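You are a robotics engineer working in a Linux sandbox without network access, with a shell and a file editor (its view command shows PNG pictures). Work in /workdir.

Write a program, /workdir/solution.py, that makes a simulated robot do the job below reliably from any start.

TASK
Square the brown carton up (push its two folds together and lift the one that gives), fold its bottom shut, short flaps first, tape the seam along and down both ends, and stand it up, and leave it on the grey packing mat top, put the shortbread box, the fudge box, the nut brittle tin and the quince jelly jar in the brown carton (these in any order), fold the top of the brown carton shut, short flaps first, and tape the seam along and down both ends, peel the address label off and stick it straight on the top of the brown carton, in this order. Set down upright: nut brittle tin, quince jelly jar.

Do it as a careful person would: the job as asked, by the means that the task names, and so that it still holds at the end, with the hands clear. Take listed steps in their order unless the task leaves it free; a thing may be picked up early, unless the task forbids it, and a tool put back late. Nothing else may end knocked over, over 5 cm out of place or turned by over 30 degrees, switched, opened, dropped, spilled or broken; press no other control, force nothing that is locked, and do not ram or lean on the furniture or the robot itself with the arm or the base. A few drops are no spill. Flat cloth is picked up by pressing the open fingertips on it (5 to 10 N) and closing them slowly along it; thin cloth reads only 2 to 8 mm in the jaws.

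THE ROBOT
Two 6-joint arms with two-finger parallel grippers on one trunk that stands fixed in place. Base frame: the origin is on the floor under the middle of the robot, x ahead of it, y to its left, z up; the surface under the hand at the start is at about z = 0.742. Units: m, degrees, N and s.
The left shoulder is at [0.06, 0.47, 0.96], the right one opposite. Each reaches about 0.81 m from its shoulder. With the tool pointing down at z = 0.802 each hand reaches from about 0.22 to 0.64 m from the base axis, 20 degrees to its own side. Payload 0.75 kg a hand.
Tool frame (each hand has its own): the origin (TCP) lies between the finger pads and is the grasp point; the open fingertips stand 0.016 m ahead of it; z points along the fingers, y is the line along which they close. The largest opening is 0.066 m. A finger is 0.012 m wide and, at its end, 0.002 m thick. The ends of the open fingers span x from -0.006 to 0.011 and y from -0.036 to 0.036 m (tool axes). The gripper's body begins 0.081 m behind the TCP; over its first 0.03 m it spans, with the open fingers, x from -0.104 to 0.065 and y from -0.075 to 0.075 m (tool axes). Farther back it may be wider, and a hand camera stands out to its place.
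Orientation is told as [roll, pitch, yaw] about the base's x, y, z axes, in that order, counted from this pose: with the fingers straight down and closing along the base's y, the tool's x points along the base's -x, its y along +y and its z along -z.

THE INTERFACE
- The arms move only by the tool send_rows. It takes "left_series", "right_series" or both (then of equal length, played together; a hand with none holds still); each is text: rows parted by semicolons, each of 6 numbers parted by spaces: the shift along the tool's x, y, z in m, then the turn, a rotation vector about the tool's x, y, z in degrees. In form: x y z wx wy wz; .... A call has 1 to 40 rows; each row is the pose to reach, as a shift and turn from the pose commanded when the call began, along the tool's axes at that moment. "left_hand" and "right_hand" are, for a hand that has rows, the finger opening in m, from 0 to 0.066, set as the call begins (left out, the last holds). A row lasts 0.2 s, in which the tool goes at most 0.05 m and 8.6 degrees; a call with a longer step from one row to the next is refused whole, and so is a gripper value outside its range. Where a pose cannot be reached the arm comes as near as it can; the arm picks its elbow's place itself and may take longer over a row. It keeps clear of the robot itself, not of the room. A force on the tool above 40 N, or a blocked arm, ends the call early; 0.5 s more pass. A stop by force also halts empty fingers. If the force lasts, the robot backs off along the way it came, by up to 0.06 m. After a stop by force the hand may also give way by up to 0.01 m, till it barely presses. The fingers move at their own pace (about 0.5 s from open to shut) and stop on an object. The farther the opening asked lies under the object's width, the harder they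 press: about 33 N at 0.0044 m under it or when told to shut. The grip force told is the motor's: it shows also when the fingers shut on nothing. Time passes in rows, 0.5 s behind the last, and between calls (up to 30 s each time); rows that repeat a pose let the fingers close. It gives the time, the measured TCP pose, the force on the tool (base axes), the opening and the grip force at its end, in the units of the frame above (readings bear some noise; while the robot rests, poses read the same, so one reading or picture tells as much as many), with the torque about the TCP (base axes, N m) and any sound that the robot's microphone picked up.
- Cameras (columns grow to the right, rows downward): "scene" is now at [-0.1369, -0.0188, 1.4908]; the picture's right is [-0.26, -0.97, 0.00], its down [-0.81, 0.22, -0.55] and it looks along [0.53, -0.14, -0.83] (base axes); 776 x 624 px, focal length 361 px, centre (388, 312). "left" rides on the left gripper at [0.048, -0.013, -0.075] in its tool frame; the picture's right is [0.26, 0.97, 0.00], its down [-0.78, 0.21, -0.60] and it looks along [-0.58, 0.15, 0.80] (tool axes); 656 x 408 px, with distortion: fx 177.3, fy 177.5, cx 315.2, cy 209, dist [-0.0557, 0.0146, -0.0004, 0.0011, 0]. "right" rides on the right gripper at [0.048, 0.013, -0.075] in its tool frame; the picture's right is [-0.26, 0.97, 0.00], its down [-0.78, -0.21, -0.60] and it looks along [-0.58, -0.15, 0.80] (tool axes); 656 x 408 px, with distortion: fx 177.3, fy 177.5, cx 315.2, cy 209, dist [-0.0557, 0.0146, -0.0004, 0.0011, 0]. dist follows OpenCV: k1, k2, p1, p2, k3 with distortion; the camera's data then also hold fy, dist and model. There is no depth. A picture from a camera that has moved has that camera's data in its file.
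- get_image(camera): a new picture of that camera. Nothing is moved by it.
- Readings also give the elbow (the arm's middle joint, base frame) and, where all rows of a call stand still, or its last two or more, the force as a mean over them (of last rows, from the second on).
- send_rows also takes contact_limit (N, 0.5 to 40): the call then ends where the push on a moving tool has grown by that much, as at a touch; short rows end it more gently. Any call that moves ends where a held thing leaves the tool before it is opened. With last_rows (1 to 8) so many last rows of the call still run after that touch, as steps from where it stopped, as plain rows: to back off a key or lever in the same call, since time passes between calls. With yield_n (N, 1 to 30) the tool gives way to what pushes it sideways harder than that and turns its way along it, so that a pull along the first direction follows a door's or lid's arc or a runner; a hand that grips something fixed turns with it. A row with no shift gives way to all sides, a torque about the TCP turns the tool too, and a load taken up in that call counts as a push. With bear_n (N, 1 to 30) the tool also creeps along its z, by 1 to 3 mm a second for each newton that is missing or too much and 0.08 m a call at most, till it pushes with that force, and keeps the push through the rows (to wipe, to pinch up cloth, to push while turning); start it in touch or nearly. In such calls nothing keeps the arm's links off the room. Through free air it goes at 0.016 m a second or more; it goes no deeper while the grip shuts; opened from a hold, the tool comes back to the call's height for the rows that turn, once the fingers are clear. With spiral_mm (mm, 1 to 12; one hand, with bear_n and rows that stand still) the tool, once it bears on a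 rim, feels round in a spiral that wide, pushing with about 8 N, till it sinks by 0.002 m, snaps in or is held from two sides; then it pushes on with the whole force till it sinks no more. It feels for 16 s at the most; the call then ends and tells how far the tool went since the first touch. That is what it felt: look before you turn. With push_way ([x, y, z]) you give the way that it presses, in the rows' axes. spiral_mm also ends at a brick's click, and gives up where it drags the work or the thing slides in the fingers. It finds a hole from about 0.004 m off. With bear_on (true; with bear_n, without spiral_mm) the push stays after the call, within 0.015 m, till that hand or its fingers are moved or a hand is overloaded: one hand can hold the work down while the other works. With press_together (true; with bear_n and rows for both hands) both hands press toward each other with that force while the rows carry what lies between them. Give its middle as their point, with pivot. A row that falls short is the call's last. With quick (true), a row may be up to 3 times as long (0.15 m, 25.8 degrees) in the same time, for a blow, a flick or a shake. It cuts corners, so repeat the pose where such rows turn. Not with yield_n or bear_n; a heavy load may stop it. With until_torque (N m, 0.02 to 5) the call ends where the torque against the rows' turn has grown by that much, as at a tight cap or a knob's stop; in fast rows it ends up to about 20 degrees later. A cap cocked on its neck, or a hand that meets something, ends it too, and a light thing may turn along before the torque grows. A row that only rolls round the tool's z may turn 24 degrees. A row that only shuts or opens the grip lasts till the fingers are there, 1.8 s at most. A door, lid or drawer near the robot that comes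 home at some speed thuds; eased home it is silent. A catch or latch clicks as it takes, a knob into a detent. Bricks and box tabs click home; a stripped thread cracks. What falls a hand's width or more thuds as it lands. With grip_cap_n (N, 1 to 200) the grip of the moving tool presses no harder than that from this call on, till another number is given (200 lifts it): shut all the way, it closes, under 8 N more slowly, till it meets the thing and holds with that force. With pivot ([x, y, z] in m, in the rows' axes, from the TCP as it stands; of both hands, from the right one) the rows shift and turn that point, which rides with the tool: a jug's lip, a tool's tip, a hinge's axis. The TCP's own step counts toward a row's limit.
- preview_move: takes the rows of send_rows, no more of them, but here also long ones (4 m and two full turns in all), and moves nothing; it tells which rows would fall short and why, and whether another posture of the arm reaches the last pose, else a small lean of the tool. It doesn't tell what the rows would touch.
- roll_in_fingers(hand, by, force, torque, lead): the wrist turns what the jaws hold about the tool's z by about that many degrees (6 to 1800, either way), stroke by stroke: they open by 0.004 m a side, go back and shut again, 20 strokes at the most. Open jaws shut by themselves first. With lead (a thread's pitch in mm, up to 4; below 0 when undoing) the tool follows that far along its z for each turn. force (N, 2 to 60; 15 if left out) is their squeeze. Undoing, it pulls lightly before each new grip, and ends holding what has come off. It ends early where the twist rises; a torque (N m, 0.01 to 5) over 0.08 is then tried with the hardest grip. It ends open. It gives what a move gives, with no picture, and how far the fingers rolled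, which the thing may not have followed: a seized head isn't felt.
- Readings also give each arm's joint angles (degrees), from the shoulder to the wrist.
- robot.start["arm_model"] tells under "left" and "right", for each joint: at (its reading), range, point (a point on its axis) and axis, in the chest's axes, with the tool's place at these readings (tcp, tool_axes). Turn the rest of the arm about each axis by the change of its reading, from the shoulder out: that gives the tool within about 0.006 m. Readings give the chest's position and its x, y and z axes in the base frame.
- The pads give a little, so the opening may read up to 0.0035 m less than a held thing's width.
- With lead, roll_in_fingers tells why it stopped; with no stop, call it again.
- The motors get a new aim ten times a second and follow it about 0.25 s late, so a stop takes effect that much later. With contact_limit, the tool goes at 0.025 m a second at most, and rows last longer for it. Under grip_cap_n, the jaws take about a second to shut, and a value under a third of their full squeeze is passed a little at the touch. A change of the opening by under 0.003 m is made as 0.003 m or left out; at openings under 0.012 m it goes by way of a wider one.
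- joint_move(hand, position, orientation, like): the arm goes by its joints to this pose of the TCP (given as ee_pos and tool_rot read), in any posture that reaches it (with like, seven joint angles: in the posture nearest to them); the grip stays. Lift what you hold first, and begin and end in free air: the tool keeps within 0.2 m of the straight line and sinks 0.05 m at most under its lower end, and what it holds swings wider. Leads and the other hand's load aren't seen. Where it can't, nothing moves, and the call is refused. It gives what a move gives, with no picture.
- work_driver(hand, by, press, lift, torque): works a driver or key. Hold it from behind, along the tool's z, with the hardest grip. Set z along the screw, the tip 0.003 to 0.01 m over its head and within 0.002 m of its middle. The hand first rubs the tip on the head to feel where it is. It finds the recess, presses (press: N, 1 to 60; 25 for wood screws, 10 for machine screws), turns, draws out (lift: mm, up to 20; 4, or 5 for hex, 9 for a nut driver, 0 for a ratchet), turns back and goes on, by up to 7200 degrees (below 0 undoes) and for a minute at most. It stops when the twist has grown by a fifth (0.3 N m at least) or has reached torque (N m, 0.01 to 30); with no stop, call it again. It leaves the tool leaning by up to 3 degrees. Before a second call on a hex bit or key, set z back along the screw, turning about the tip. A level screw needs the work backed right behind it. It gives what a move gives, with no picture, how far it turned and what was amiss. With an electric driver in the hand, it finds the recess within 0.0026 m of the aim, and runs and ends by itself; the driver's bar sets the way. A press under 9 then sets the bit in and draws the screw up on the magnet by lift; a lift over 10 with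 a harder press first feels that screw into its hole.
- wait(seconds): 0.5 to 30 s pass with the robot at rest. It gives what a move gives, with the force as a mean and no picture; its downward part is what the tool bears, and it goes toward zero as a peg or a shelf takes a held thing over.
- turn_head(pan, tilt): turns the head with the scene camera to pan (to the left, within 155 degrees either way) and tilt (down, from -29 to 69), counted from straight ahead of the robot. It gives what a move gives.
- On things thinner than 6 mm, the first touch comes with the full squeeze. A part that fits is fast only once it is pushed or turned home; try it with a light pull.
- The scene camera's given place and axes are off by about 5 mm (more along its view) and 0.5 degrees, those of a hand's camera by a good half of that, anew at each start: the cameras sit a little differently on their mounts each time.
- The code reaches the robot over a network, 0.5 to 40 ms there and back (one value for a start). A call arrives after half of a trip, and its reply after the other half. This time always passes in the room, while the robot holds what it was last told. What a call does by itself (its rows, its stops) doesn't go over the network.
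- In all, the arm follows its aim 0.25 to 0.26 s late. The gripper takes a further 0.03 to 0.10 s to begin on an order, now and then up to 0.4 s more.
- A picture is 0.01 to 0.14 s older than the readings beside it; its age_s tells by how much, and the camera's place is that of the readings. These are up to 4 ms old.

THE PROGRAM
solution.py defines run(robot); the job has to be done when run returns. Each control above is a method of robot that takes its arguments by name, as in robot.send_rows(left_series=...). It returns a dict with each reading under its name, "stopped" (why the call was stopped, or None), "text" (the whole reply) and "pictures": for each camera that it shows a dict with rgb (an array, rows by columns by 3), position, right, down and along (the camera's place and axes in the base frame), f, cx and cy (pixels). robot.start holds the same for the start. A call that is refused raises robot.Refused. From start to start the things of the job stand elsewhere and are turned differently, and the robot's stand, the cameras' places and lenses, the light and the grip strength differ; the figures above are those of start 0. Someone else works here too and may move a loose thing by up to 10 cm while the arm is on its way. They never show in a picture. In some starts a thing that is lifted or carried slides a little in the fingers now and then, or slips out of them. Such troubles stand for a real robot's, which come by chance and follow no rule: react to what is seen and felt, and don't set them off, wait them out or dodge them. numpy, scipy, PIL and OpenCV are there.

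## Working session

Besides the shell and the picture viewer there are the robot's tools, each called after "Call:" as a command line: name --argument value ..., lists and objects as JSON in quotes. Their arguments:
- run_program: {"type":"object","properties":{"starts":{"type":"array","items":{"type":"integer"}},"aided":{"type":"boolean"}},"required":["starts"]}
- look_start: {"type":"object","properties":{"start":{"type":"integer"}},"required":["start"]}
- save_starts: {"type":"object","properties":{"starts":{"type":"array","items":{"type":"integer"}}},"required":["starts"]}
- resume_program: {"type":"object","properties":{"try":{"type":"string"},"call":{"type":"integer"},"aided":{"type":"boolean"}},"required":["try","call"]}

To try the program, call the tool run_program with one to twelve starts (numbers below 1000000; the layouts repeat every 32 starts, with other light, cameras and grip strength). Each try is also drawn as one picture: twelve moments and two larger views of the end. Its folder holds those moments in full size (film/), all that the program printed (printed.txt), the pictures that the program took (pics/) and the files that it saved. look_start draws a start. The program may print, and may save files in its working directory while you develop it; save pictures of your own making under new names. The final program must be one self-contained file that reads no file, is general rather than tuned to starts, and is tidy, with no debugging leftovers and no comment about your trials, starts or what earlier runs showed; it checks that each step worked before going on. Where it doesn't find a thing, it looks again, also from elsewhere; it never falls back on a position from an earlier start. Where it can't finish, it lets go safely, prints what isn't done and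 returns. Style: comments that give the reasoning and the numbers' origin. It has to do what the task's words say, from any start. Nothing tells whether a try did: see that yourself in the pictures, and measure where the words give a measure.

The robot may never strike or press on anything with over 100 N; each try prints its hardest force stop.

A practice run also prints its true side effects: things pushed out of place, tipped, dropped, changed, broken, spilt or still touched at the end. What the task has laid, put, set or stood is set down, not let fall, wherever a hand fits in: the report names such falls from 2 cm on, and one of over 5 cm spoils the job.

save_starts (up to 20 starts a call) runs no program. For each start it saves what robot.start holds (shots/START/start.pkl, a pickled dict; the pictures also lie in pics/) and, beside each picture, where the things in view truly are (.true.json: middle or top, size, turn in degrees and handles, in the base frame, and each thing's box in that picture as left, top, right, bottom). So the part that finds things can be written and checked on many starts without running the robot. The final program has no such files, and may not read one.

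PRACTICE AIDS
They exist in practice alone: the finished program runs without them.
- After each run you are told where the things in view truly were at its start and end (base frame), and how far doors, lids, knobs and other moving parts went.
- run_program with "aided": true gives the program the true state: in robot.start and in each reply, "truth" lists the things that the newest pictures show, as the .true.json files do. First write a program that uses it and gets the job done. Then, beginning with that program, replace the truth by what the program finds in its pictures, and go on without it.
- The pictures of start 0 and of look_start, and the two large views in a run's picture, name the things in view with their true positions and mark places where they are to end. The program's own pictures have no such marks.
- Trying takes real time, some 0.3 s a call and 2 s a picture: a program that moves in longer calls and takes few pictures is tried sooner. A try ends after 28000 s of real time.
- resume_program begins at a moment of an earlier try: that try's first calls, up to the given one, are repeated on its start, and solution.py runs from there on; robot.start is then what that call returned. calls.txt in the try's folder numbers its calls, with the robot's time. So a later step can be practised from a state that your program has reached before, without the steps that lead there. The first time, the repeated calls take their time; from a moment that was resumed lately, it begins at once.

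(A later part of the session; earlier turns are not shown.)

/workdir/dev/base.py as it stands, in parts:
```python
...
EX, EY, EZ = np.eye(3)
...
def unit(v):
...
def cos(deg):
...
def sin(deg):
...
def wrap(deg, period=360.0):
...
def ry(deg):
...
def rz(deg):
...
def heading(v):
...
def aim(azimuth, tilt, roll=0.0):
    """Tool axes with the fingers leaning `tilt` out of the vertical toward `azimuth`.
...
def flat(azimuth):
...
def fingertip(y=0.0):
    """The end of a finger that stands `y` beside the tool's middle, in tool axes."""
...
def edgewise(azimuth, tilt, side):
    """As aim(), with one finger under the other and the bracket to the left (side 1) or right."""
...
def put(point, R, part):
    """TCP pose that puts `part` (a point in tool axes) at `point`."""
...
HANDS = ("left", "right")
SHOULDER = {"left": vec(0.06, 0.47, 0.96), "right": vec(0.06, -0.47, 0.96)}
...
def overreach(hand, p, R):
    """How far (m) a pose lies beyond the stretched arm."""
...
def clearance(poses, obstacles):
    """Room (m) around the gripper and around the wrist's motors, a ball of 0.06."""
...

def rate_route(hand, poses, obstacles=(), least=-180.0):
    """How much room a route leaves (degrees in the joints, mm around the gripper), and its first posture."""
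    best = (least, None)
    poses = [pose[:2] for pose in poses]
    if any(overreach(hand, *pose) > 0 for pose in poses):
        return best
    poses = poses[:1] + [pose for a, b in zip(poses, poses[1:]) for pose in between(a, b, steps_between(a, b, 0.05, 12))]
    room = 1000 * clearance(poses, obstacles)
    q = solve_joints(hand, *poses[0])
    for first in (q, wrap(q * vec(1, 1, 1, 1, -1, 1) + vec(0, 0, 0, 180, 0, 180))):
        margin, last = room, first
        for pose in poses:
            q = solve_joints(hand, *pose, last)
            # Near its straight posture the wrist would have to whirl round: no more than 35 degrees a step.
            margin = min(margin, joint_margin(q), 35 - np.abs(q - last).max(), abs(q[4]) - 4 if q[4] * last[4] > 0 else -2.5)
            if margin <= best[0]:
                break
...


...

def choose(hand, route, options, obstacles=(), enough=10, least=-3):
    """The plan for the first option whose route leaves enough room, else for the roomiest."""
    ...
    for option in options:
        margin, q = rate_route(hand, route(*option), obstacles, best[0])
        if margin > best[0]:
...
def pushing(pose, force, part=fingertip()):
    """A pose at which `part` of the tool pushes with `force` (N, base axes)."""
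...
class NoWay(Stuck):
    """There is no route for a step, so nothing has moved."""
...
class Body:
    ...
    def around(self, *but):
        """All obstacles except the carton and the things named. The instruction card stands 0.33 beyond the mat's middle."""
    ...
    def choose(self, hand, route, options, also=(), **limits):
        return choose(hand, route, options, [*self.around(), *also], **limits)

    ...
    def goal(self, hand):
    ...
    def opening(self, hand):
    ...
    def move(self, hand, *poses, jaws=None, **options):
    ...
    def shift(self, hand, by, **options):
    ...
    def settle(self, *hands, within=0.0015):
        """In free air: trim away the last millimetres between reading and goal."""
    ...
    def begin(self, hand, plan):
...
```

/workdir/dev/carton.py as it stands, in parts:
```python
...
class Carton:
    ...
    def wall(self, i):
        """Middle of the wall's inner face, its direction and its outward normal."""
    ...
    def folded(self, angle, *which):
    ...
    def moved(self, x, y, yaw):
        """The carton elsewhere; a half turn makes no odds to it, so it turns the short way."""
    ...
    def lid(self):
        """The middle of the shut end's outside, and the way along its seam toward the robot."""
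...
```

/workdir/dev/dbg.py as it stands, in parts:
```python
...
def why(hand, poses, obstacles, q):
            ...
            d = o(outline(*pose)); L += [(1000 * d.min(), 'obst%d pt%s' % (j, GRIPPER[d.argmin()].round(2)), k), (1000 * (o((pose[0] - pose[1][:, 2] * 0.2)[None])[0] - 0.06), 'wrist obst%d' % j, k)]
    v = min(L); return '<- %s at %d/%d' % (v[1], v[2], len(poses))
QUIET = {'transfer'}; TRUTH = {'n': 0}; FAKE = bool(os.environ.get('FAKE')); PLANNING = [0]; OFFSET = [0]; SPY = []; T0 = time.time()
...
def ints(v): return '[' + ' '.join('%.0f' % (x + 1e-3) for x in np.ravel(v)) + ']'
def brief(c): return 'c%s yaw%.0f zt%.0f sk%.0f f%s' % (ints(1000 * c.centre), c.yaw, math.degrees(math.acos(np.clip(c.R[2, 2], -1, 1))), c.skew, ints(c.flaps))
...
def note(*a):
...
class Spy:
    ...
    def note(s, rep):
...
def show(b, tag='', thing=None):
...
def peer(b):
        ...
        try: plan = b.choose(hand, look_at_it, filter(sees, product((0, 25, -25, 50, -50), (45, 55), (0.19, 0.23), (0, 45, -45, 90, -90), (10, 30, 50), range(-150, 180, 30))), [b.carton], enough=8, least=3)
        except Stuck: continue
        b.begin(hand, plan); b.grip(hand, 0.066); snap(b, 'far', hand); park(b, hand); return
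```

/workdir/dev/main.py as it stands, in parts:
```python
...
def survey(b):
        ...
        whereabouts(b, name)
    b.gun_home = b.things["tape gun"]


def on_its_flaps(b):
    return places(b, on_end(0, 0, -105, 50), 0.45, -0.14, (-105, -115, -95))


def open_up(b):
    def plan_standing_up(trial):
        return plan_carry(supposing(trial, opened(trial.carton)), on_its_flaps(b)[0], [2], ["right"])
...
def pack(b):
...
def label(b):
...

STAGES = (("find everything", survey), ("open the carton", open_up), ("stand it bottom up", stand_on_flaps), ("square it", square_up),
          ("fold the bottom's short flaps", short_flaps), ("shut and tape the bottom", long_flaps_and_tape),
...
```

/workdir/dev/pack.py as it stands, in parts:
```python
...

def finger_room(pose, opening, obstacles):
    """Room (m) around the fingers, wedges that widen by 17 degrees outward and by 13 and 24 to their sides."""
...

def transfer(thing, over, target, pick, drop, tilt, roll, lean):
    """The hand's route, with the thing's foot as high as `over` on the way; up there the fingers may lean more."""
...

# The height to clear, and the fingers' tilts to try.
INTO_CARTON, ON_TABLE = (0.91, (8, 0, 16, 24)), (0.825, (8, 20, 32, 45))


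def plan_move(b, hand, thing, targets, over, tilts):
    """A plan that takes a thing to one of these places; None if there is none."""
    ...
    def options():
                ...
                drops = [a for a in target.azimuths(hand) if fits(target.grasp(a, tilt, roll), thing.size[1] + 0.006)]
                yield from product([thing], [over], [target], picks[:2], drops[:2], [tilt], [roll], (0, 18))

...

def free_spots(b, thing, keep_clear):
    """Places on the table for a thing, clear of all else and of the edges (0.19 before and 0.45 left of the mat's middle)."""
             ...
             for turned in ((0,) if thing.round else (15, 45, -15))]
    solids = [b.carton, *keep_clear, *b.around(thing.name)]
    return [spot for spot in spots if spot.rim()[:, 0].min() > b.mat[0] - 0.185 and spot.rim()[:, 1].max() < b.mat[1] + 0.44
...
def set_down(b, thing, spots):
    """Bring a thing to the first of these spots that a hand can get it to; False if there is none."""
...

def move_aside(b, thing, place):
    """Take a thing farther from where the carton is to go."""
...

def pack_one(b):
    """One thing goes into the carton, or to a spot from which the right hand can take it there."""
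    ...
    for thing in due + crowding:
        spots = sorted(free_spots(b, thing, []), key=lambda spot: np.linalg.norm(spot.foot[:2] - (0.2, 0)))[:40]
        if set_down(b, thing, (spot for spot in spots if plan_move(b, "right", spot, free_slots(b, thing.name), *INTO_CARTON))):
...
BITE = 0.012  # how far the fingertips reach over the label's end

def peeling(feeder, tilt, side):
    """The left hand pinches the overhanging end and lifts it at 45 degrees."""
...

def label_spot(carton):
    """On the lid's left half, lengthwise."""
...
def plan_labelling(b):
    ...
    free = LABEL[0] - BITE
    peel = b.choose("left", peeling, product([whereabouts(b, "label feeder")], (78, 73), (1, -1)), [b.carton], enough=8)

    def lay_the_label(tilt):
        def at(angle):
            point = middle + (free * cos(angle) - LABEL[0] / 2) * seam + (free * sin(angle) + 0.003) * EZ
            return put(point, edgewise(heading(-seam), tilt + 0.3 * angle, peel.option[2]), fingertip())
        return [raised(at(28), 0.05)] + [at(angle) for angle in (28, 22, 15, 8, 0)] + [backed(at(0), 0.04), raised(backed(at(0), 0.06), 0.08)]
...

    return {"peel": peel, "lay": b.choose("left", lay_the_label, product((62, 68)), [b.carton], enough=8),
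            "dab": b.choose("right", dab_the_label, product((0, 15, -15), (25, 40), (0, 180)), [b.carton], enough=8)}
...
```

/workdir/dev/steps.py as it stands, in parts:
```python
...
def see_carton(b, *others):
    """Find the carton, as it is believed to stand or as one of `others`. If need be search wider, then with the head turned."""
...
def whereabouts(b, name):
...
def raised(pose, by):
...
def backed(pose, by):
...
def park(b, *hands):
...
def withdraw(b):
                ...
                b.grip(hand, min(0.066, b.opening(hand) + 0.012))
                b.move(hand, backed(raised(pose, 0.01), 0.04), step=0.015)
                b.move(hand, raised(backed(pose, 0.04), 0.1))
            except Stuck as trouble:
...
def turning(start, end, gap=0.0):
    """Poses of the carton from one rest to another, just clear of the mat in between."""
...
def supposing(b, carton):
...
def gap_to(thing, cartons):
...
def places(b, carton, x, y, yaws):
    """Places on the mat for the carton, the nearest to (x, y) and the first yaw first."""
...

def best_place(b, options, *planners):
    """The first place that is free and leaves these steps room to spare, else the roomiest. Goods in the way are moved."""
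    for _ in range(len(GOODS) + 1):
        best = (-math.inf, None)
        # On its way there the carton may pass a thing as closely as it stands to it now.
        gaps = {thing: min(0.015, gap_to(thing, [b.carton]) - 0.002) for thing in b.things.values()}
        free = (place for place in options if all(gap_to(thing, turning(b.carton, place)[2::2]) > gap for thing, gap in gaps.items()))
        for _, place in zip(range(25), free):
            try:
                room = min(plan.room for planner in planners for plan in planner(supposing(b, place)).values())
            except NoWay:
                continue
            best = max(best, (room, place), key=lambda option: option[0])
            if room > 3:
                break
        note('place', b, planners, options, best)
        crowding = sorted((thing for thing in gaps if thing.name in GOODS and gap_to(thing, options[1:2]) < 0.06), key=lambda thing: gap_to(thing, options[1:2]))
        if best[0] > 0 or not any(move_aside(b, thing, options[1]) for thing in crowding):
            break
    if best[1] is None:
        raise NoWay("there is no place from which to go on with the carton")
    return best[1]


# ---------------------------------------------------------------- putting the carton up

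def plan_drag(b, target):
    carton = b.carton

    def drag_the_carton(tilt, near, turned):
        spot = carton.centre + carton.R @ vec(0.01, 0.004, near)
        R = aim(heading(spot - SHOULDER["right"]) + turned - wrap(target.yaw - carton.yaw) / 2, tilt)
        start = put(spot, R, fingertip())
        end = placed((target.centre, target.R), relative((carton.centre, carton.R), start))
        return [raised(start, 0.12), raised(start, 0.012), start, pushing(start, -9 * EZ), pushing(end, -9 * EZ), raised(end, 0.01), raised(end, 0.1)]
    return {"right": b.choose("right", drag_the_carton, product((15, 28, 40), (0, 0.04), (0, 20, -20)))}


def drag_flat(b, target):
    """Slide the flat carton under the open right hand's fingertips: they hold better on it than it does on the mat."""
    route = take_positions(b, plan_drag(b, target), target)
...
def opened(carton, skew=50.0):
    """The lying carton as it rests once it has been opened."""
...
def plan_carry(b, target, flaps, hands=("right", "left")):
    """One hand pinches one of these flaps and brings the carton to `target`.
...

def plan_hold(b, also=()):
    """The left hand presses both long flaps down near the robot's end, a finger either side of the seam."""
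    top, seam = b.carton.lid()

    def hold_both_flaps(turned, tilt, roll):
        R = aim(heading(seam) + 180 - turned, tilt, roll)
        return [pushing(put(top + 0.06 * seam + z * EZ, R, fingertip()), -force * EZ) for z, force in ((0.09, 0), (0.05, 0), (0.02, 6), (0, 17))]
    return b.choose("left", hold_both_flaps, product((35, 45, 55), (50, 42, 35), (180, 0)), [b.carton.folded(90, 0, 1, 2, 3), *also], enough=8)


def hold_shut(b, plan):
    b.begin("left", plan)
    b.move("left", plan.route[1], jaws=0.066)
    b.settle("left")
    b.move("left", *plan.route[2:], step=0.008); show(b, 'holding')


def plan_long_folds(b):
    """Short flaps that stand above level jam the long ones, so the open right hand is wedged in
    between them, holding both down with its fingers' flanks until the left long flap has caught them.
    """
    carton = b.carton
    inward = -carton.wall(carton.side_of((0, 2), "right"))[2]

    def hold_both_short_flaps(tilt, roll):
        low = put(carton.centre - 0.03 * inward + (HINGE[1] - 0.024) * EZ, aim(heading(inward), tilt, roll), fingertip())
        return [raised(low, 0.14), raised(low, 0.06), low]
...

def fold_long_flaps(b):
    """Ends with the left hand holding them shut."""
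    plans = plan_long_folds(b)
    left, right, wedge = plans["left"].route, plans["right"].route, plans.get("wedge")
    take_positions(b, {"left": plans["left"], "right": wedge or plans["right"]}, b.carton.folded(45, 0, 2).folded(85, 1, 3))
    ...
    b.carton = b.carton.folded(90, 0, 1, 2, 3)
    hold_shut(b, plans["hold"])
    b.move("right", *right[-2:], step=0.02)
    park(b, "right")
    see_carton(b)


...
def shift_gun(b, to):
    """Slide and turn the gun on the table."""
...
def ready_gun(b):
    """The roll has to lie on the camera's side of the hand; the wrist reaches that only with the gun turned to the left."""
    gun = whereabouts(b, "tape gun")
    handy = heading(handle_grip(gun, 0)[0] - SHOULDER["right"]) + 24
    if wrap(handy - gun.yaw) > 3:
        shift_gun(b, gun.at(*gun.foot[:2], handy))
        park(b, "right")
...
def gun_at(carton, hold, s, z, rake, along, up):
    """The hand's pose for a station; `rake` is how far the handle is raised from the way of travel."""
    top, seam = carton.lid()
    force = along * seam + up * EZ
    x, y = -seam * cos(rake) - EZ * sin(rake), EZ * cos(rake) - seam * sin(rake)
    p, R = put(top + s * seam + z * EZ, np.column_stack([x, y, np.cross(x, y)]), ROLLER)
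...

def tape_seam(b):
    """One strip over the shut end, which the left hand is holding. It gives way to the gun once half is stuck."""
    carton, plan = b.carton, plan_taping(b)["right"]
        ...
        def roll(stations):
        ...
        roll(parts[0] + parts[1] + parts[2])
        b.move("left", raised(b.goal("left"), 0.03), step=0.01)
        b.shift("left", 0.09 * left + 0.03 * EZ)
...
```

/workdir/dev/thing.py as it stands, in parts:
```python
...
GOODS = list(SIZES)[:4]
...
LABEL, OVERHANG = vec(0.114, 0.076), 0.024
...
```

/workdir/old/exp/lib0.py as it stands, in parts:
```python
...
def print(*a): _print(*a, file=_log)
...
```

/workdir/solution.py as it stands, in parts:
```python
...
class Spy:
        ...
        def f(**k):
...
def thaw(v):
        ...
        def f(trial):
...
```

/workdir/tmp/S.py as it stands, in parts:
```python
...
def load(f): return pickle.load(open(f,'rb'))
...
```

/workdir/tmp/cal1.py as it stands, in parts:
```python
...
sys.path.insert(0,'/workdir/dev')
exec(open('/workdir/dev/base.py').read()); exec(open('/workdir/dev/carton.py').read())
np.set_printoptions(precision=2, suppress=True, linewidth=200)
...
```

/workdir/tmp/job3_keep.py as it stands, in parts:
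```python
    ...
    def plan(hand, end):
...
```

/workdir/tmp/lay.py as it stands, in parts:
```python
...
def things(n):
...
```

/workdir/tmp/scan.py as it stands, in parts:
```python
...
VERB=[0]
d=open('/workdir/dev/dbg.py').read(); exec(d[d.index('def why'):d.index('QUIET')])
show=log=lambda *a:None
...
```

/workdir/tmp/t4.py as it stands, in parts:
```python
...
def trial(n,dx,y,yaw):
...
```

```bash
cd /workdir && cat > tmp/D.py <<'E'
"""load the dev build at a fake mark: D.py N K code"""
import sys,os,pickle
N,K=int(sys.argv[1]),sys.argv[2]; os.environ['FAKE']=str(N); os.makedirs('/tmp/d',exist_ok=True); os.chdir('/tmp/d')
exec(open('/workdir/solution.py').read()); _log=sys.stdout
m=pickle.load(open(K if '/' in K else '/workdir/tmp/fake/%d/mark_%s.pkl'%(N,K),'rb')); b=object.__new__(Body); vars(b).update(thaw(m['body']))
def attempt(f,*a):
    try: return f(*a)
    except Stuck as e: print(e)
exec(sys.argv[3])
E
for n in 2 9 16 17 28 6 19 21; do python3 tmp/D.py $n 11 "f=b.things['label feeder']; print($n, f.foot, f.yaw)
for t in (78,73,66):
  for s in (1,-1): attempt(lambda: b.choose('left',peeling,product([f],[t],[s]),[b.carton]))" | grep -v "has no way"; done
```

```text
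2 [0.6221 0.1323 0.74  ] -22.0
l peeling room -53 [78, 1] [40 28 125 22 -52 80] <- step at 7/14
l peeling room -51 [78, -1] [40 28 124 -157 52 79] <- step at 7/14
l peeling room -53 [73, 1] [39 25 124 25 -43 77] <- step at 7/14
l peeling room -51 [73, -1] [40 25 123 -154 43 76] <- step at 7/14
l peeling room -53 [66, 1] [39 21 121 31 -31 69] <- step at 6/13
l peeling room -51 [66, -1] [39 21 121 -148 31 69] <- step at 6/13
9 [0.6867 0.134  0.74  ] 18.0
l peeling room -180 None None 
l peeling room -180 None None 
l peeling room -180 None None 
l peeling room -180 None None 
l peeling room -180 None None 
l peeling room -180 None None 
16 [0.6917 0.1694 0.74  ] -8.0
l peeling room -17 [78, 1] [40 34 110 43 -49 66] <- step at 7/14
l peeling room -16 [78, -1] [40 35 109 -136 49 65] <- step at 7/14
l peeling room -17 [73, 1] [39 32 109 48 -42 60] <- step at 7/14
l peeling room -16 [73, -1] [40 32 108 -131 42 59] <- step at 7/14
l peeling room -17 [66, 1] [38 29 106 60 -32 48] <- step at 6/13
l peeling room -16 [66, -1] [39 29 105 -119 32 47] <- step at 6/13
17 [0.6993 0.1267 0.74  ] -21.0
l peeling room -52 [78, 1] [34 35 109 19 -43 79] <- step at 7/14
l peeling room -49 [78, -1] [35 35 108 -160 43 78] <- step at 7/14
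l peeling room -52 [73, 1] [34 32 108 22 -34 75] <- step at 7/14
l peeling room -49 [73, -1] [34 32 107 -157 34 75] <- step at 7/14
l peeling room -52 [66, 1] [33 29 105 31 -22 66] <- step at 6/13
l peeling room -49 [66, -1] [34 30 104 -148 23 65] <- step at 6/13
28 [0.6196 0.2105 0.74  ] -34.0
l peeling room -38 [78, 1] [14 25 133 157 57 -81] <- step at 7/14
l peeling room -39 [78, -1] [15 25 133 -22 -57 -81] <- step at 7/14
l peeling room -38 [73, 1] [15 21 132 155 48 -78] <- step at 7/14
l peeling room -39 [73, -1] [15 21 132 -24 -48 -79] <- step at 7/14
l peeling room -38 [66, 1] [15 16 129 149 35 -71] <- step at 6/13
l peeling room -39 [66, -1] [16 16 130 -30 -34 -72] <- step at 6/13
6 [0.5875 0.168  0.74  ] -30.0
l peeling room -2 [78, 1] [29 23 137 -1 -58 90] <- singular at 7/14
l peeling room -2 [78, -1] [30 23 137 -0 -58 -90] <- singular at 7/14
l peeling room -2 [73, 1] [29 19 136 -1 -48 90] <- singular at 7/14
l peeling room -2 [73, -1] [30 19 136 -0 -48 -90] <- singular at 7/14
l peeling room -2 [66, 1] [29 14 133 -1 -33 91] <- singular at 6/13
l peeling room -2 [66, -1] [30 14 133 -0 -33 -90] <- singular at 6/13
19 [0.6834 0.1356 0.74  ] -26.0
l peeling room -2 [78, 1] [30 32 114 5 -45 87] <- singular at 7/14
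l peeling room -2 [78, -1] [30 32 114 6 -45 -93] <- singular at 7/14
l peeling room -2 [73, 1] [30 30 113 6 -36 86] <- singular at 7/14
l peeling room -2 [73, -1] [30 30 113 7 -36 -95] <- singular at 7/14
l peeling room -2 [66, 1] [30 27 110 9 -23 83] <- singular at 6/13
l peeling room -2 [66, -1] [30 27 110 10 -23 -98] <- singular at 6/13
21 [0.657  0.0772 0.74  ] -32.0
l peeling room -2 [78, 1] [34 33 112 3 -44 88] <- singular at 7/14
l peeling room -2 [78, -1] [35 33 112 4 -44 -92] <- singular at 7/14
l peeling room -2 [73, 1] [34 30 111 4 -35 88] <- singular at 7/14
l peeling room -2 [73, -1] [35 30 111 5 -35 -93] <- singular at 7/14
l peeling room -2 [66, 1] [34 27 108 5 -22 86] <- singular at 6/13
l peeling room -2 [66, -1] [35 28 108 7 -22 -95] <- singular at 6/13
```

```bash
cd /workdir && python3 - <<'E'
s=open('dev/pack.py').read()
a=s.index('def peeling'); e=s.index('def label_spot')
s=s[:a]+'''def label_grip(yaw, slope, turned, side):
    """Tool axes for pinching a label's end that points along `yaw` and `slope` downward; the fingers cross it by `turned`."""
    return rz(yaw) @ ry(slope) @ edgewise(turned, 90, side)


def peeling(feeder, steepest, turned, least, side):
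    """The left hand pinches the overhanging end and lifts it at 45 degrees; the fingers slope with it as far as the wrist can."""
    along = flat(feeder.yaw)
    bar = feeder.label() - (LABEL[0] / 2 - OVERHANG) * along

    def at(peeled, angle):
        free = OVERHANG - BITE + peeled
        point = bar + (peeled - free * cos(angle)) * along + free * sin(angle) * EZ
        return put(point, label_grip(feeder.yaw, np.clip(angle, least, steepest), turned, side), fingertip())
    start = at(0, 0)
    return ([raised(backed(start, 0.05), 0.06), backed(start, 0.04), start, at(0, 20)]
            + [at(peeled, min(45, 25 + 1000 * peeled)) for peeled in np.arange(0.01, 0.111, 0.02)] + [raised(at(0.11, 45), 0.04)])


'''+s[e:]
s=s.replace('''    peel = b.choose("left", peeling, product([whereabouts(b, "label feeder")], (78, 73), (1, -1)), [b.carton], enough=8)

    def lay_the_label(tilt):''','''    peel = b.choose("left", peeling, product([whereabouts(b, "label feeder")], (45, 30, 18), (0, -20, 20), (12, 17), (1, -1)), [b.carton], enough=5)

    def lay_the_label(slope):''')
s=s.replace("edgewise(heading(-seam), tilt + 0.3 * angle, peel.option[2])","label_grip(heading(-seam), slope - 0.3 * angle, peel.option[2], peel.option[4])").replace("lay_the_label, product((62, 68))","lay_the_label, product((28, 22, 34))")
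s=s.replace('''# The height to clear, and the fingers' tilts to try.
INTO_CARTON, ON_TABLE = (0.91, (8, 0, 16, 24)), (0.825, (8, 20, 32, 45))''','''# The heights to clear (the goods, the carton's flaps), and the fingers' tilts to try.
INTO_CARTON, ON_TABLE = ([0.91], (8, 0, 16, 24)), ((0.825, 0.93), (8, 20, 32, 45))''')
s=s.replace("def plan_move(b, hand, thing, targets, over, tilts):","def plan_move(b, hand, thing, targets, heights, tilts):").replace("product([thing], [over], [target]","product([thing], heights, [target]")
open('dev/pack.py','w').write(s)
s=open('dev/steps.py').read()
s=s.replace('''    if wrap(handy - gun.yaw) > 3:
        shift_gun(b, gun.at(*gun.foot[:2], handy))''','''    if wrap(handy - gun.yaw) > 3 or gun.foot[0] > 0.55:
        shift_gun(b, gun.at(min(gun.foot[0], 0.54), gun.foot[1], max(handy, wrap(gun.yaw))))''')
s=s.replace('''    """The roll has to lie on the camera's side of the hand; the wrist reaches that only with the gun turned to the left."""''','''    """The roll has to lie on the camera's side of the hand; the wrist reaches that only with the gun near and turned to the left."""''')
s=s.replace('''                b.move(hand, backed(raised(pose, 0.01), 0.04), step=0.015)
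                b.move(hand, raised(backed(pose, 0.04), 0.1))''','''                for rise, step in ((0.01, 0.015), (0.1, 0.035)):
                    p, R = raised(backed(pose, 0.04), rise)
                    b.move(hand, (p + unit(SHOULDER[hand] - p) * max(0, 1.5 * overreach(hand, p, R)), R), step=step)''')
open('dev/steps.py','w').write(s)
E
./mk; ./fk 1 2 6 8 9 16 17 19 28; for n in 10 29 24; do echo == $n; grep -v " st \[" tmp/fake/$n/log.txt | cut -c1-150 | tail -12; done
```

```text
1: Could not shut and tape the bottom: the left hand cannot reach [ 0.433 -0.064  0.983] [  54.   31.   75.   13.   22. -195.]. fake 1 ok: calls 301 time 502  | mv 0 carry 3 drag 1 low: pin_the_ledge:1  
2: fake 2 ok: calls 461 time 803  | mv 8 carry 7 drag 1 low:  
6: fake 6 ok: calls 453 time 786  | mv 8 carry 7 drag 1 low:  
8: Could not pack the goods: no hand can bring the nut brittle tin to the carton. fake 8 ok: calls 280 time 490  | mv 5 carry 5 drag 1 low: pin_the_ledge:2  
9: fake 9 ok: calls 461 time 802  | mv 8 carry 7 drag 1 low:  
16: fake 16 ok: calls 461 time 802  | mv 8 carry 7 drag 1 low:  
17: fake 17 ok: calls 453 time 786  | mv 8 carry 7 drag 1 low:  
19: fake 19 ok: calls 461 time 803  | mv 8 carry 7 drag 1 low:  
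28: fake 28 ok: calls 449 time 776  | mv 8 carry 7 drag 0 low:  
== 10
move left nut brittle tin [0.428 0.003 0.74 ] [ 0.295 -0.06   0.74 ] -51.7616 [-66.08768244824913, 8, 0, 0]
PLACE room -inf None
move left quince jelly jar [0.428 0.105 0.74 ] [ 0.27  -0.135  0.74 ] -44.7655 [-70.85773180853373, 20, 0, 0]
PLACE room -inf None
STUCK 25 open the carton there is no place from which to go on with the carton
PLACE room -inf None
STUCK 25 open the carton there is no place from which to go on with the carton
PLACE room -inf None
STUCK 25 open the carton there is no place from which to go on with the carton
PLACE room -inf None
STUCK 25 open the carton there is no place from which to go on with the carton
GAVE UP
== 29
c[437 -291 748] yaw-91 zt90 sk2 f[0 0 0 0 0 0 0 0]
=== MARK 1 open the carton call 3 t 4 real 0
PLACE room -inf None
STUCK 3 open the carton there is no place from which to go on with the carton
PLACE room -inf None
STUCK 3 open the carton there is no place from which to go on with the carton
PLACE room -inf None
STUCK 3 open the carton there is no place from which to go on with the carton
PLACE room -inf None
STUCK 3 open the carton there is no place from which to go on with the carton
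GAVE UP
== 24
r spread_a_flap room 15 [15, 40, 0] [27 31 61 10 77 -43] 
PLACE room -inf None
move left nut brittle tin [0.476 0.032 0.74 ] [0.495 0.065 0.74 ] -46.4757 [-42.95459151111277, 8, 0, 0]
PLACE room -inf None
STUCK 210 open its top there is no place from which to go on with the carton
PLACE room -inf None
STUCK 210 open its top there is no place from which to go on with the carton
PLACE room -inf None
STUCK 210 open its top there is no place from which to go on with the carton
PLACE room -inf None
STUCK 210 open its top there is no place from which to go on with the carton
GAVE UP
```

```bash
cd /workdir && cat > tmp/q1.txt <<'E'
PLANNING[0]=1
import builtins
def pr(c,pl):
    try: return min(p.room for p in pl(supposing(b,c)).values())
    except NoWay as e: return -99
def su(trial): return plan_carry(supposing(trial, opened(trial.carton)), on_its_flaps(b)[0], [2], ["right"])
print(brief(b.carton), {k[:3]:ints(1000*t.foot[:2]) for k,t in b.things.items()})
allt=dict(b.things)
for tag in ('all','fixed'):
  b.things={k:t for k,t in allt.items() if tag=='all' or k not in GOODS}
  for yaw in (-90,-98,-108,-118):
    print(tag,yaw,' | '.join(' '.join('%3.0f/%3.0f/%3.0f'%(1000*min(gap_to(t,[c]) for t in b.things.values()),pr(c,plan_opening),pr(c,su)) for x in (.44,.47,.5) for c in [b.carton.moved(x,y,yaw)]) for y in (-.16,-.19,-.22,-.25)))
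E
python3 tmp/D.py 10 1 "$(cat tmp/q1.txt)"; python3 tmp/D.py 29 1 "$(cat tmp/q1.txt)"
```

```text
c[397 -287 748] yaw-122 zt90 sk2 f[0 0 0 0 0 0 0 0] {'nut': '[428 3]', 'qui': '[428 105]', 'fud': '[330 14]', 'sho': '[312 126]', 'lab': '[577 40]', 'tap': '[466 -558]'}
all -90  -2/-99/  8  -2/  7/ 10  -2/ 10/ 10 |  -2/-99/  8  -2/  8/  9  -2/  7/ 10 |  11/-99/  8  11/  2/  9  13/ -0/  9 |  41/-99/  8  41/-99/  8  42/-99/  6
all -98  -2/ -1/  7  -2/  9/ 13  -2/  7/ 13 |  -1/ -1/  7  -2/  7/ 12  -2/  9/ 12 |  -1/ -1/  7   7/  6/ 11   3/  6/ 11 |  27/-99/  7  32/ -1/ 11  32/-99/ 11
all -108  -2/  4/ 13  -2/  8/ 16  -2/ -1/ 16 |  -1/  7/ 13  -2/  9/ 15  -2/  6/ 15 |  -0/  4/ 13  -1/  7/ 15  -1/  7/ 14 |  28/  7/ 13  19/  6/ 14  16/  3/ 14
all -118  -2/  0/ 13  -2/ -0/ 19  -2/  1/ 19 |  -1/ -1/ 13  -2/ -2/ 18  -2/-99/ 18 |  -1/-99/ 13  -1/  0/ 18   4/  4/ 17 |  10/  2/ 13  11/  6/ 17  31/  1/ 17
fixed -90  -2/-99/  8  -2/  7/ 10  -2/ 10/ 10 |  -2/-99/  8  -2/  8/  9  -2/  7/ 10 |  18/-99/  8  15/  2/  9  13/ -0/  9 |  47/-99/  8  45/-99/  8  42/-99/  6
fixed -98  -2/ -1/  7  -2/  9/ 13  -2/  7/ 13 |   1/ -1/  7  -2/  7/ 12  -2/  9/ 12 |  28/ -1/  7  24/  6/ 11  20/  6/ 11 |  58/-99/  7  54/ -1/ 11  50/-99/ 11
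fixed -108  -2/  4/ 13  -2/  8/ 16  -2/ 11/ 16 |   4/  7/ 13  -2/  9/ 15  -2/  6/ 15 |  33/  4/ 13  23/  7/ 15  14/  7/ 14 |  48/  7/ 13  52/  6/ 14  44/  3/ 14
fixed -118  -2/  0/ 13  -2/ -0/ 19  -2/  1/ 19 |   4/ -1/ 13  -2/ -0/ 18  -2/  1/ 18 |  30/-99/ 13  18/  0/ 18   4/  4/ 17 |  34/  2/ 13  39/  6/ 17  31/  4/ 17
c[437 -291 748] yaw-91 zt90 sk2 f[0 0 0 0 0 0 0 0] {'nut': '[644 -67]', 'qui': '[404 73]', 'fud': '[361 -19]', 'sho': '[311 101]', 'lab': '[587 77]', 'tap': '[516 -558]'}
all -90  -1/-99/  8  -2/  7/ 10  -2/ 10/ 10 |  -1/-99/  8  -1/  8/  9  -1/  7/ 10 |  -1/-99/  8  -1/  2/  9  -1/ -0/  9 |   9/-99/  8   9/-99/  8  -1/-99/  6
all -98  -1/ -1/  7  -2/  9/ 13  -2/  7/ 13 |  -1/ -1/  7  -1/  7/ 12  -1/  9/ 12 |  -1/ -1/  7  -1/  6/ 11  -1/  6/ 11 |  -1/-99/  7  -1/ -1/ 11  -1/-99/ 11
all -108  -1/  4/ 13  -1/  7/ 16  -2/ 10/ 16 |  -1/  7/ 13  -1/  9/ 15  -1/  6/ 15 |  -1/  4/ 13  -1/  7/ 15  -1/  4/ 14 |  -1/  7/ 13  12/  6/ 14  10/  0/ 14
all -118  -1/  0/ 13  -1/ -0/ 19  -1/  0/ 19 |  -1/ -1/ 13  -1/ -0/ 18  -1/  0/ 18 |  -1/-99/ 13   8/  0/ 18  -1/ -1/ 17 |  11/  2/ 13  35/  4/ 17  19/-99/ 17
fixed -90   3/-99/  8  -2/  7/ 10  -2/ 10/ 10 |  22/-99/  8   8/  8/  9   1/  7/ 10 |  47/-99/  8  32/  2/  9  31/ -0/  9 |  71/-99/  8  62/-99/  8  61/-99/  6
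fixed -98   3/ -1/  7  -2/  9/ 13  -2/  7/ 13 |  25/ -1/  7  18/  7/ 12  14/  9/ 12 |  53/ -1/  7  48/  6/ 11  44/  6/ 11 |  57/-99/  7  61/ -1/ 11  64/-99/ 11
fixed -108  14/  4/ 13   5/  8/ 16  -2/ 11/ 16 |  43/  7/ 13  34/  9/ 15  22/  6/ 15 |  71/  4/ 13  61/  7/ 15  51/  7/ 14 |  42/  7/ 13  43/  6/ 14  51/  3/ 14
fixed -118  30/  0/ 13  14/ -0/ 19  -0/  1/ 19 |  55/ -1/ 13  40/ -0/ 18  26/  1/ 18 |  74/-99/ 13  65/  0/ 18  53/  4/ 17 |  47/  2/ 13  37/  6/ 17  34/  4/ 17
```

```bash
cd /workdir && python3 tmp/D.py 10 1 "
o=places(b, b.carton, 0.5, -0.13, (-98, -90, -108))
print({t.name[:3]:round(gap_to(t,[b.carton]),3) for t in b.things.values()})
for p in o:
    if p.centre[1]<-.24 and p.centre[0]<.49: print(brief(p),{t.name[:3]:round(gap_to(t,turning(b.carton,p)[2::2]),3) for t in b.things.values()})
"
```

```text
{'nut': np.float64(0.054), 'qui': np.float64(0.151), 'fud': np.float64(0.054), 'sho': np.float64(0.173), 'lab': np.float64(0.107), 'tap': np.float64(0.022)}
c[480 -250 748] yaw-98 zt90 sk2 f[0 0 0 0 0 0 0 0] {'nut': np.float64(0.035), 'qui': np.float64(0.137), 'fud': np.float64(0.039), 'sho': np.float64(0.159), 'lab': np.float64(0.052), 'tap': np.float64(0.012)}
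c[480 -250 748] yaw-90 zt90 sk2 f[0 0 0 0 0 0 0 0] {'nut': np.float64(0.043), 'qui': np.float64(0.146), 'fud': np.float64(0.036), 'sho': np.float64(0.165), 'lab': np.float64(0.044), 'tap': np.float64(0.014)}
c[480 -250 748] yaw-108 zt90 sk2 f[0 0 0 0 0 0 0 0] {'nut': np.float64(0.016), 'qui': np.float64(0.119), 'fud': np.float64(0.054), 'sho': np.float64(0.152), 'lab': np.float64(0.049), 'tap': np.float64(0.013)}
c[460 -250 748] yaw-98 zt90 sk2 f[0 0 0 0 0 0 0 0] {'nut': np.float64(0.038), 'qui': np.float64(0.14), 'fud': np.float64(0.027), 'sho': np.float64(0.157), 'lab': np.float64(0.055), 'tap': np.float64(0.012)}
c[460 -250 748] yaw-90 zt90 sk2 f[0 0 0 0 0 0 0 0] {'nut': np.float64(0.042), 'qui': np.float64(0.146), 'fud': np.float64(0.033), 'sho': np.float64(0.164), 'lab': np.float64(0.046), 'tap': np.float64(0.015)}
c[460 -250 748] yaw-108 zt90 sk2 f[0 0 0 0 0 0 0 0] {'nut': np.float64(0.022), 'qui': np.float64(0.121), 'fud': np.float64(0.046), 'sho': np.float64(0.147), 'lab': np.float64(0.055), 'tap': np.float64(0.013)}
c[480 -280 748] yaw-98 zt90 sk2 f[0 0 0 0 0 0 0 0] {'nut': np.float64(0.056), 'qui': np.float64(0.153), 'fud': np.float64(0.052), 'sho': np.float64(0.174), 'lab': np.float64(0.082), 'tap': np.float64(0.002)}
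c[480 -280 748] yaw-90 zt90 sk2 f[0 0 0 0 0 0 0 0] {'nut': np.float64(0.061), 'qui': np.float64(0.158), 'fud': np.float64(0.049), 'sho': np.float64(0.176), 'lab': np.float64(0.074), 'tap': np.float64(0.006)}
c[480 -280 748] yaw-108 zt90 sk2 f[0 0 0 0 0 0 0 0] {'nut': np.float64(0.045), 'qui': np.float64(0.148), 'fud': np.float64(0.06), 'sho': np.float64(0.174), 'lab': np.float64(0.077), 'tap': np.float64(0.004)}
c[460 -280 748] yaw-98 zt90 sk2 f[0 0 0 0 0 0 0 0] {'nut': np.float64(0.059), 'qui': np.float64(0.155), 'fud': np.float64(0.048), 'sho': np.float64(0.174), 'lab': np.float64(0.085), 'tap': np.float64(0.005)}
c[460 -280 748] yaw-90 zt90 sk2 f[0 0 0 0 0 0 0 0] {'nut': np.float64(0.063), 'qui': np.float64(0.16), 'fud': np.float64(0.046), 'sho': np.float64(0.175), 'lab': np.float64(0.076), 'tap': np.float64(0.005)}
c[460 -280 748] yaw-108 zt90 sk2 f[0 0 0 0 0 0 0 0] {'nut': np.float64(0.051), 'qui': np.float64(0.149), 'fud': np.float64(0.055), 'sho': np.float64(0.173), 'lab': np.float64(0.083), 'tap': np.float64(0.005)}
```

```bash
cd /workdir && python3 - <<'E'
s=open('dev/base.py').read()
s=s.replace('''def rate_route(hand, poses, obstacles=(), least=-180.0):
    """How much room a route leaves (degrees in the joints, mm around the gripper), and its first posture."""''','''def finger_room(poses, opening, obstacles):
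    """Room (m) around the fingers, wedges that widen by 17 degrees outward and by 13 and 24 to their sides."""
    wedges = np.array([(x, side * (opening / 2 + 0.003 + 0.3 * back), 0.016 - back) for back in np.arange(0, 0.08, 0.015)
                       for x in (-0.006 - 0.23 * back, 0.002, 0.011 + 0.44 * back) for side in (1, -1)])
    points = np.vstack([p + wedges @ R.T for p, R in poses])
    return min((solid(points).min() for solid in obstacles), default=1)


def rate_route(hand, poses, obstacles=(), least=-180.0, untouched=()):
    """How much room a route leaves (degrees in the joints, mm around the gripper), and its first posture.

    The fingers may go near the obstacles, since they work on them, but not near what is to stay `untouched`.
    """''')
s=s.replace("    room = 1000 * clearance(poses, obstacles)\n","    room = 1000 * min(clearance(poses, obstacles), finger_room(poses, 0.06, untouched))\n")
s=s.replace("def choose(hand, route, options, obstacles=(), enough=10, least=-3):","def choose(hand, route, options, obstacles=(), enough=10, least=-3, untouched=()):")
s=s.replace("rate_route(hand, route(*option), obstacles, best[0])","rate_route(hand, route(*option), obstacles, best[0], untouched)")
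s=s.replace("        return choose(hand, route, options, [*self.around(), *also], **limits)","        return choose(hand, route, options, [*self.around(), *also], untouched=self.around(), **limits)")
open('dev/base.py','w').write(s)

s=open('dev/pack.py').read()
a=s.index('def finger_room'); e=s.index('def transfer')
s=s[:a]+s[e:]
s=s.replace("finger_room(pose, opening, obstacles)","finger_room([pose], opening, obstacles)")
s=s.replace('''def free_spots(b, thing, keep_clear):''','''def free_spots(b, thing):''').replace("[b.carton, *keep_clear, *b.around(thing.name)]","[b.carton, *b.around(thing.name)]").replace("free_spots(b, thing, [])","free_spots(b, thing)")
a=s.index('def move_aside'); e=s.index('def pack_one')
s=s[:a]+'''def move_aside(b, thing, harmless=bool):
    """Bring a thing to the left of the mat, the farther the better."""
    spots = [spot for spot in free_spots(b, thing) if spot.foot[1] > b.mat[1] + 0.24 and spot.foot[0] < b.mat[0] + 0.1]
    set_down(b, thing, filter(harmless, sorted(spots, key=lambda spot: -spot.foot[1])))


'''+s[e:]
s=s.replace('''    peel = b.choose("left", peeling, product([whereabouts(b, "label feeder")], (45, 30, 18), (0, -20, 20), (12, 17), (1, -1)), [b.carton], enough=5)''',
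'''    peel = choose("left", peeling, product([whereabouts(b, "label feeder")], (45, 30, 18), (0, -20, 20), (12, 17), (1, -1)), [b.carton, *b.around()], enough=5)''')
open('dev/pack.py','w').write(s)

s=open('dev/steps.py').read()
a=s.index('def best_place'); e=s.index('# ---------------------------------------------------------------- putting the carton up')
s=s[:a]+'''def best_place(b, options, *planners):
    """The first of these places that leaves the steps room to spare, else the roomiest. Goods in the way are moved."""
    def room_at(place, things):
        # The carton may stay as close to a thing as it is now.
        for gap, poses in ((0.015, [place]), (0.004, turning(b.carton, place)[1::2])):
            if any(gap_to(thing, poses) < min(gap, gap_to(thing, [b.carton]) - 0.002) for thing in things.values()):
                return -math.inf
        trial = supposing(b, place)
        trial.things = things
        try:
            return min(plan.room for planner in planners for plan in planner(trial).values())
        except NoWay:
            return -math.inf

    def roomiest(things):
        best = (-math.inf, None)
        for place in options:
            best = max(best, (room_at(place, things), place), key=lambda option: option[0])
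            if best[0] > 3:
                break
        note('place', b, planners, options, best)
        return best

    room, place = roomiest(b.things)
    if room < 0:
        fixtures = {name: thing for name, thing in b.things.items() if name not in GOODS}
        most, wanted = roomiest(fixtures)

        def harmless(thing):
            return room_at(wanted, {**fixtures, thing.name: thing}) > min(most, 3) - 1

        for name in GOODS if most > room + 2 else ():
            if name in b.things and not harmless(b.things[name]):
                move_aside(b, b.things[name], harmless)
                room, place = roomiest(b.things)
    if place is None:
        raise NoWay("there is no place from which to go on with the carton")
    return place


'''+s[e:]
a=s.index('def plan_hold'); e=s.index('def plan_long_folds')
s=s[:a]+'''def plan_hold(b, also=()):
    """The left hand presses both long flaps down near the robot's end, a finger either side of the seam.

    Later it makes way for the tape gun and presses on the lid's left edge instead.
    """
    top, seam = b.carton.lid()

    def hold_both_flaps(turned, tilt, roll):
        astride, beside = aim(heading(seam) + 180 - turned, tilt, roll), aim(heading(seam) + 120, 55, roll)
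        stops = ((astride, 0.06, 0, 0.09, 0), (astride, 0.06, 0, 0.05, 0), (astride, 0.06, 0, 0.02, 6), (astride, 0.06, 0, 0, 17),
                 (astride, 0.06, 0, 0.03, 0), (astride, 0.06, 0.09, 0.06, 0),
                 (beside, 0, 0.09, 0.05, 0), (beside, 0, 0.055, 0.02, 0), (beside, 0, 0.055, 0, 0), (beside, 0, 0.055, 0, 14))
        return [pushing(put(top + s * seam + left * np.cross(seam, EZ) + z * EZ, R, fingertip()), -force * EZ) for R, s, left, z, force in stops]
    return b.choose("left", hold_both_flaps, product((35, 45, 55), (50, 42, 35), (180, 0)), [b.carton.folded(90, 0, 1, 2, 3), *also], enough=8)


def hold_shut(b, plan):
    """Gives the rest of the hand's route."""
    b.begin("left", plan)
    b.move("left", plan.route[1], jaws=0.066)
    b.settle("left")
    b.move("left", *plan.route[2:4], step=0.008); show(b, 'holding')
    return plan.route[4:]


'''+s[e:]
s=s.replace('''    """Ends with the left hand holding them shut."""''','''    """Ends with the left hand holding them shut, and gives the rest of its route."""''')
s=s.replace('''    hold_shut(b, plans["hold"])
    b.move("right", *right[-2:], step=0.02)
    park(b, "right")
    see_carton(b)
''','''    rest = hold_shut(b, plans["hold"])
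    b.move("right", *right[-2:], step=0.02)
    park(b, "right")
    see_carton(b)
    return rest
''')
s=s.replace('''def tape_seam(b):
    """One strip over the shut end, which the left hand is holding. It gives way to the gun once half is stuck."""''','''def tape_seam(b, helping):
    """One strip over the shut end. The left hand holds it, and goes on along `helping` once half the strip is stuck."""''')
s=s.replace('''    top, seam = carton.lid()
    left = np.cross(seam, EZ)
    parts =''','''    parts =''')
a=s.index('        b.move("left", raised(b.goal("left"), 0.03), step=0.01)'); e=s.index('    except Stuck:\n        if b.opening("right") > 0.015')
s=s[:a]+'''        b.move("left", helping[0], step=0.01)
        b.move("left", helping[1])
        roll(parts[3])
        # The light carton would slide from the push on its near wall.
        b.move("left", *helping[2:4], jaws=0.0)
        b.move("left", *helping[4:], step=0.005); show(b, 'pressed')
        roll(parts[4])
        b.move("right", *[gun_at(carton, hold, *station) for station in parts[5]])
        b.shift("right", 0.12 * np.cross(EZ, carton.lid()[1]))  # this tears the tape off at the blade
        b.move("left", helping[3], helping[2])
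'''+s[e:]
open('dev/steps.py','w').write(s)

s=open('dev/main.py').read()
s=s.replace('''        fold_long_flaps(b)
    else:
        hold_shut(b, plan_hold(b))
    tape_seam(b);''','''        helping = fold_long_flaps(b)
    else:
        helping = hold_shut(b, plan_hold(b))
    tape_seam(b, helping);''')
s=s.replace('''    b.gun_home = b.things["tape gun"]
''','''    b.gun_home = b.things["tape gun"]


def clear_the_mat(b):
    """Goods before or behind the mat would be in the way, and out of reach behind the standing carton."""
    for name in GOODS:
        if whereabouts(b, name).foot[1] < b.mat[1] + 0.2:
            move_aside(b, b.things[name])
''')
s=s.replace('''(("find everything", survey), ("open the carton", open_up), ("stand it bottom up", stand_on_flaps), ("square it", square_up),''','''(("find everything", survey), ("make room", clear_the_mat), ("open the carton", open_up),
          ("stand it bottom up", stand_on_flaps), ("square it", square_up),''')
s=s.replace("places(b, b.carton, 0.5, -0.13, (-98, -90, -108))","places(b, b.carton, 0.48, -0.13, (-102, -93, -110))")
open('dev/main.py','w').write(s)
s=open('dev/dbg.py').read()
s=s.replace("    v = min(L); return","    L += [(1000 * finger_room(poses, 0.06, [o]), 'finger ' + o.name, 0) for o in obstacles if isinstance(o, Thing)]\n    v = min(L); return")
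open('dev/dbg.py','w').write(s)
E
./mk; time ./fk | grep -v "^[0-9]*: fake [0-9]* ok.* low: *$"
```

```text
13: fake 13 ok: calls 425 time 755  | mv 5 carry 7 drag 1 low: lift_the_fold:2 pin_the_ledge:1  
24: Could not open its top: there is no place from which to go on with the carton. fake 24 ok: calls 196 time 353  | mv 0 carry 4 drag 1 low: pin_the_ledge:1  
29: Could not shut and tape the bottom: there is no place from which to go on with the carton. fake 29 ok: calls 88 time 153  | mv 1 carry 2 drag 1 low: pin_the_ledge:0  
real	2m32.080s
user	4m51.884s
sys	0m2.026s
```

```bash
cd /workdir && for n in 24 29; do echo == $n; grep -v " st \[" tmp/fake/$n/log.txt | cut -c1-130 | grep -E "PLACE|MARK|move" | tail -12; done
python3 tmp/D.py 24 7 "
b.things={k:t for k,t in b.things.items() if k not in GOODS}
for y,yaw in ((-.13,-20),(-.19,-20),(-.19,-35),(-.16,-35)):
    print(y,yaw,{k[:3]:round(gap_to(t,[b.carton.moved(.45,y,yaw)]),3) for k,t in b.things.items()}); attempt(plan_spreading,supposing(b,b.carton.moved(.45,y,yaw).folded(-54,1,3)),(0,2))
"
python3 tmp/D.py 29 6 "
b.things={k:t for k,t in b.things.items() if k not in GOODS}
for y,yaw in ((-.11,-20),(-.14,-20),(-.17,-28)):
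    c=b.carton.moved(.45,y,yaw); print(y,yaw,{k[:3]:round(gap_to(t,[c]),3) for k,t in b.things.items()},{k[:3]:round(gap_to(t,turning(b.carton,c)),3) for k,t in b.things.items()}); attempt(plan_long_folds,supposing(b,c)); attempt(plan_taping,supposing(b,c.folded(90,0,1,2,3)))
"
```

```text
== 24
PLACE room -inf None
PLACE room 16 nr 1 c[450 -130 794] yaw160 zt0 sk92 f[0 -54 0 -54 90 90 90 90]
PLACE room -inf None
PLACE room -inf None
PLACE room 16 nr 1 c[450 -130 794] yaw160 zt0 sk92 f[0 -54 0 -54 90 90 90 90]
PLACE room -inf None
PLACE room -inf None
PLACE room 16 nr 1 c[450 -130 794] yaw160 zt0 sk92 f[0 -54 0 -54 90 90 90 90]
PLACE room -inf None
PLACE room -inf None
PLACE room 16 nr 1 c[450 -130 794] yaw160 zt0 sk92 f[0 -54 0 -54 90 90 90 90]
PLACE room -inf None
== 29
PLACE room -inf None
PLACE room 8 nr 1 c[450 -140 867] yaw-20 zt0 sk88 f[0 75 0 75 0 0 0 0]
PLACE room -inf None
PLACE room -inf None
PLACE room 8 nr 1 c[450 -140 867] yaw-20 zt0 sk88 f[0 75 0 75 0 0 0 0]
PLACE room -inf None
PLACE room -inf None
PLACE room 8 nr 1 c[450 -140 867] yaw-20 zt0 sk88 f[0 75 0 75 0 0 0 0]
PLACE room -inf None
PLACE room -inf None
PLACE room 8 nr 1 c[450 -140 867] yaw-20 zt0 sk88 f[0 75 0 75 0 0 0 0]
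PLACE room -inf None
-0.13 -20 {'lab': np.float64(0.066), 'tap': np.float64(0.264)}
l spread_a_flap room -180 None None 
the left hand has no way to spread a flap
-0.19 -20 {'lab': np.float64(0.12), 'tap': np.float64(0.204)}
l spread_a_flap room -180 None None 
the left hand has no way to spread a flap
-0.19 -35 {'lab': np.float64(0.128), 'tap': np.float64(0.19)}
l spread_a_flap room -180 None None 
the left hand has no way to spread a flap
-0.16 -35 {'lab': np.float64(0.103), 'tap': np.float64(0.22)}
l spread_a_flap room -180 None None 
the left hand has no way to spread a flap
-0.11 -20 {'lab': np.float64(0.072), 'tap': np.float64(0.284)} {'lab': np.float64(0.038), 'tap': np.float64(0.256)}
l fold_a_long_flap room 22 [20, 55, 180] [34 32 58 50 63 111] 
r fold_a_long_flap room 26 [0, 55, 180] [15 -10 117 58 52 96] 
l hold_both_flaps room 10 [35, 42, 0] [60 32 60 -5 46 7] 
r hold_both_short_flaps room 8 [10, 180] [39 23 62 5 87 149] 
r tape_the_seam room 17 [36] [11 45 51 -66 -59 87] 
-0.14 -20 {'lab': np.float64(0.1), 'tap': np.float64(0.254)} {'lab': np.float64(0.041), 'tap': np.float64(0.238)}
l fold_a_long_flap room 16 [20, 55, 180] [36 37 50 -132 -63 -65] 
r fold_a_long_flap room 27 [0, 55, 180] [9 -12 118 59 57 92] 
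l hold_both_flaps room 12 [35, 42, 0] [62 39 48 -6 52 9] 
r hold_both_short_flaps room 8 [10, 180] [36 19 68 6 85 146] 
r tape_the_seam room 18 [36] [8 44 54 -67 -62 87] 
-0.17 -28 {'lab': np.float64(0.138), 'tap': np.float64(0.215)} {'lab': np.float64(0.044), 'tap': np.float64(0.213)}
l fold_a_long_flap room 15 [40, 55, 180] [42 37 50 38 51 131] 
r fold_a_long_flap room 24 [0, 55, 180] [7 -19 125 -122 -52 -83] 
l hold_both_flaps room 13 [35, 50, 0] [61 39 52 3 39 -4] 
r hold_both_short_flaps room 4 [10, 180] [34 14 75 5 82 151] 
r tape_the_seam room 22 [36] [3 34 71 -62 -63 78] 
```

```bash
cd /workdir && cat > tmp/q2.txt <<'E'
PLANNING[0]=1
def move_aside(b, thing, harmless=bool):
    spots = [spot for spot in free_spots(b, thing) if spot.foot[1] > b.mat[1] + 0.24 and spot.foot[0] < b.mat[0] + 0.1]
    print(thing.name, thing.foot, [(ints(1000*s.foot[:2]), harmless(s), [bool(plan_move(b,h,thing,[s],*ON_TABLE)) for h in HANDS]) for s in spots])
print({k[:3]:ints(1000*t.foot[:2]) for k,t in b.things.items()})
E
python3 tmp/D.py 24 8 "$(cat tmp/q2.txt)
b.carton=b.carton.folded(-54,1,3); attempt(best_place,b, [b.carton] + places(b, b.carton, 0.45, -0.13, (-20, -30, -10)), lambda trial: plan_spreading(trial, (0,2)))"; grep -E "PLACE|MARK|move" tmp/fake/24/log.txt | cut -c1-120 | sed -n 16,24p
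python3 tmp/D.py 29 6 "$(cat tmp/q2.txt)
print(brief(b.carton)); attempt(best_place,b, [b.carton] + places(b, b.carton, 0.45, -0.11, (-20, -28, -12)), plan_long_folds)"
```

```text
{'nut': '[476 32]', 'qui': '[395 95]', 'fud': '[340 -27]', 'sho': '[314 116]', 'lab': '[614 31]', 'tap': '[516 -558]'}
PLACE room -inf None
PLACE room 16 nr 1 c[450 -130 794] yaw160 zt0 sk92 f[0 -54 0 -54 90 90 90 90]
fudge box [ 0.34  -0.027  0.74 ] [('[520 115]', np.True_, [False, False])]
PLACE room -inf None
there is no place from which to go on with the carton
=== MARK 8 open its top call 188 t 336 real 6
PLACE room 15 nr 0 c[450 -160 794] yaw160 zt0 sk92 f[0 0 0 0 90 90 90 90]
PLACE room -inf None
PLACE room 16 nr 1 c[450 -130 794] yaw160 zt0 sk92 f[0 -54 0 -54 90 90 90 90]
PLACE room -inf None
PLACE room -inf None
PLACE room 16 nr 1 c[450 -130 794] yaw160 zt0 sk92 f[0 -54 0 -54 90 90 90 90]
PLACE room -inf None
PLACE room -inf None
{'qui': '[404 73]', 'fud': '[361 -19]', 'sho': '[311 101]', 'lab': '[587 77]', 'tap': '[516 -558]', 'nut': '[445 140]'}
c[480 -130 867] yaw-100 zt0 sk88 f[0 75 0 75 0 0 0 0]
PLACE room 3 nr 33 c[510 -140 867] yaw-12 zt0 sk88 f[0 75 0 75 0 0 0 0]
```

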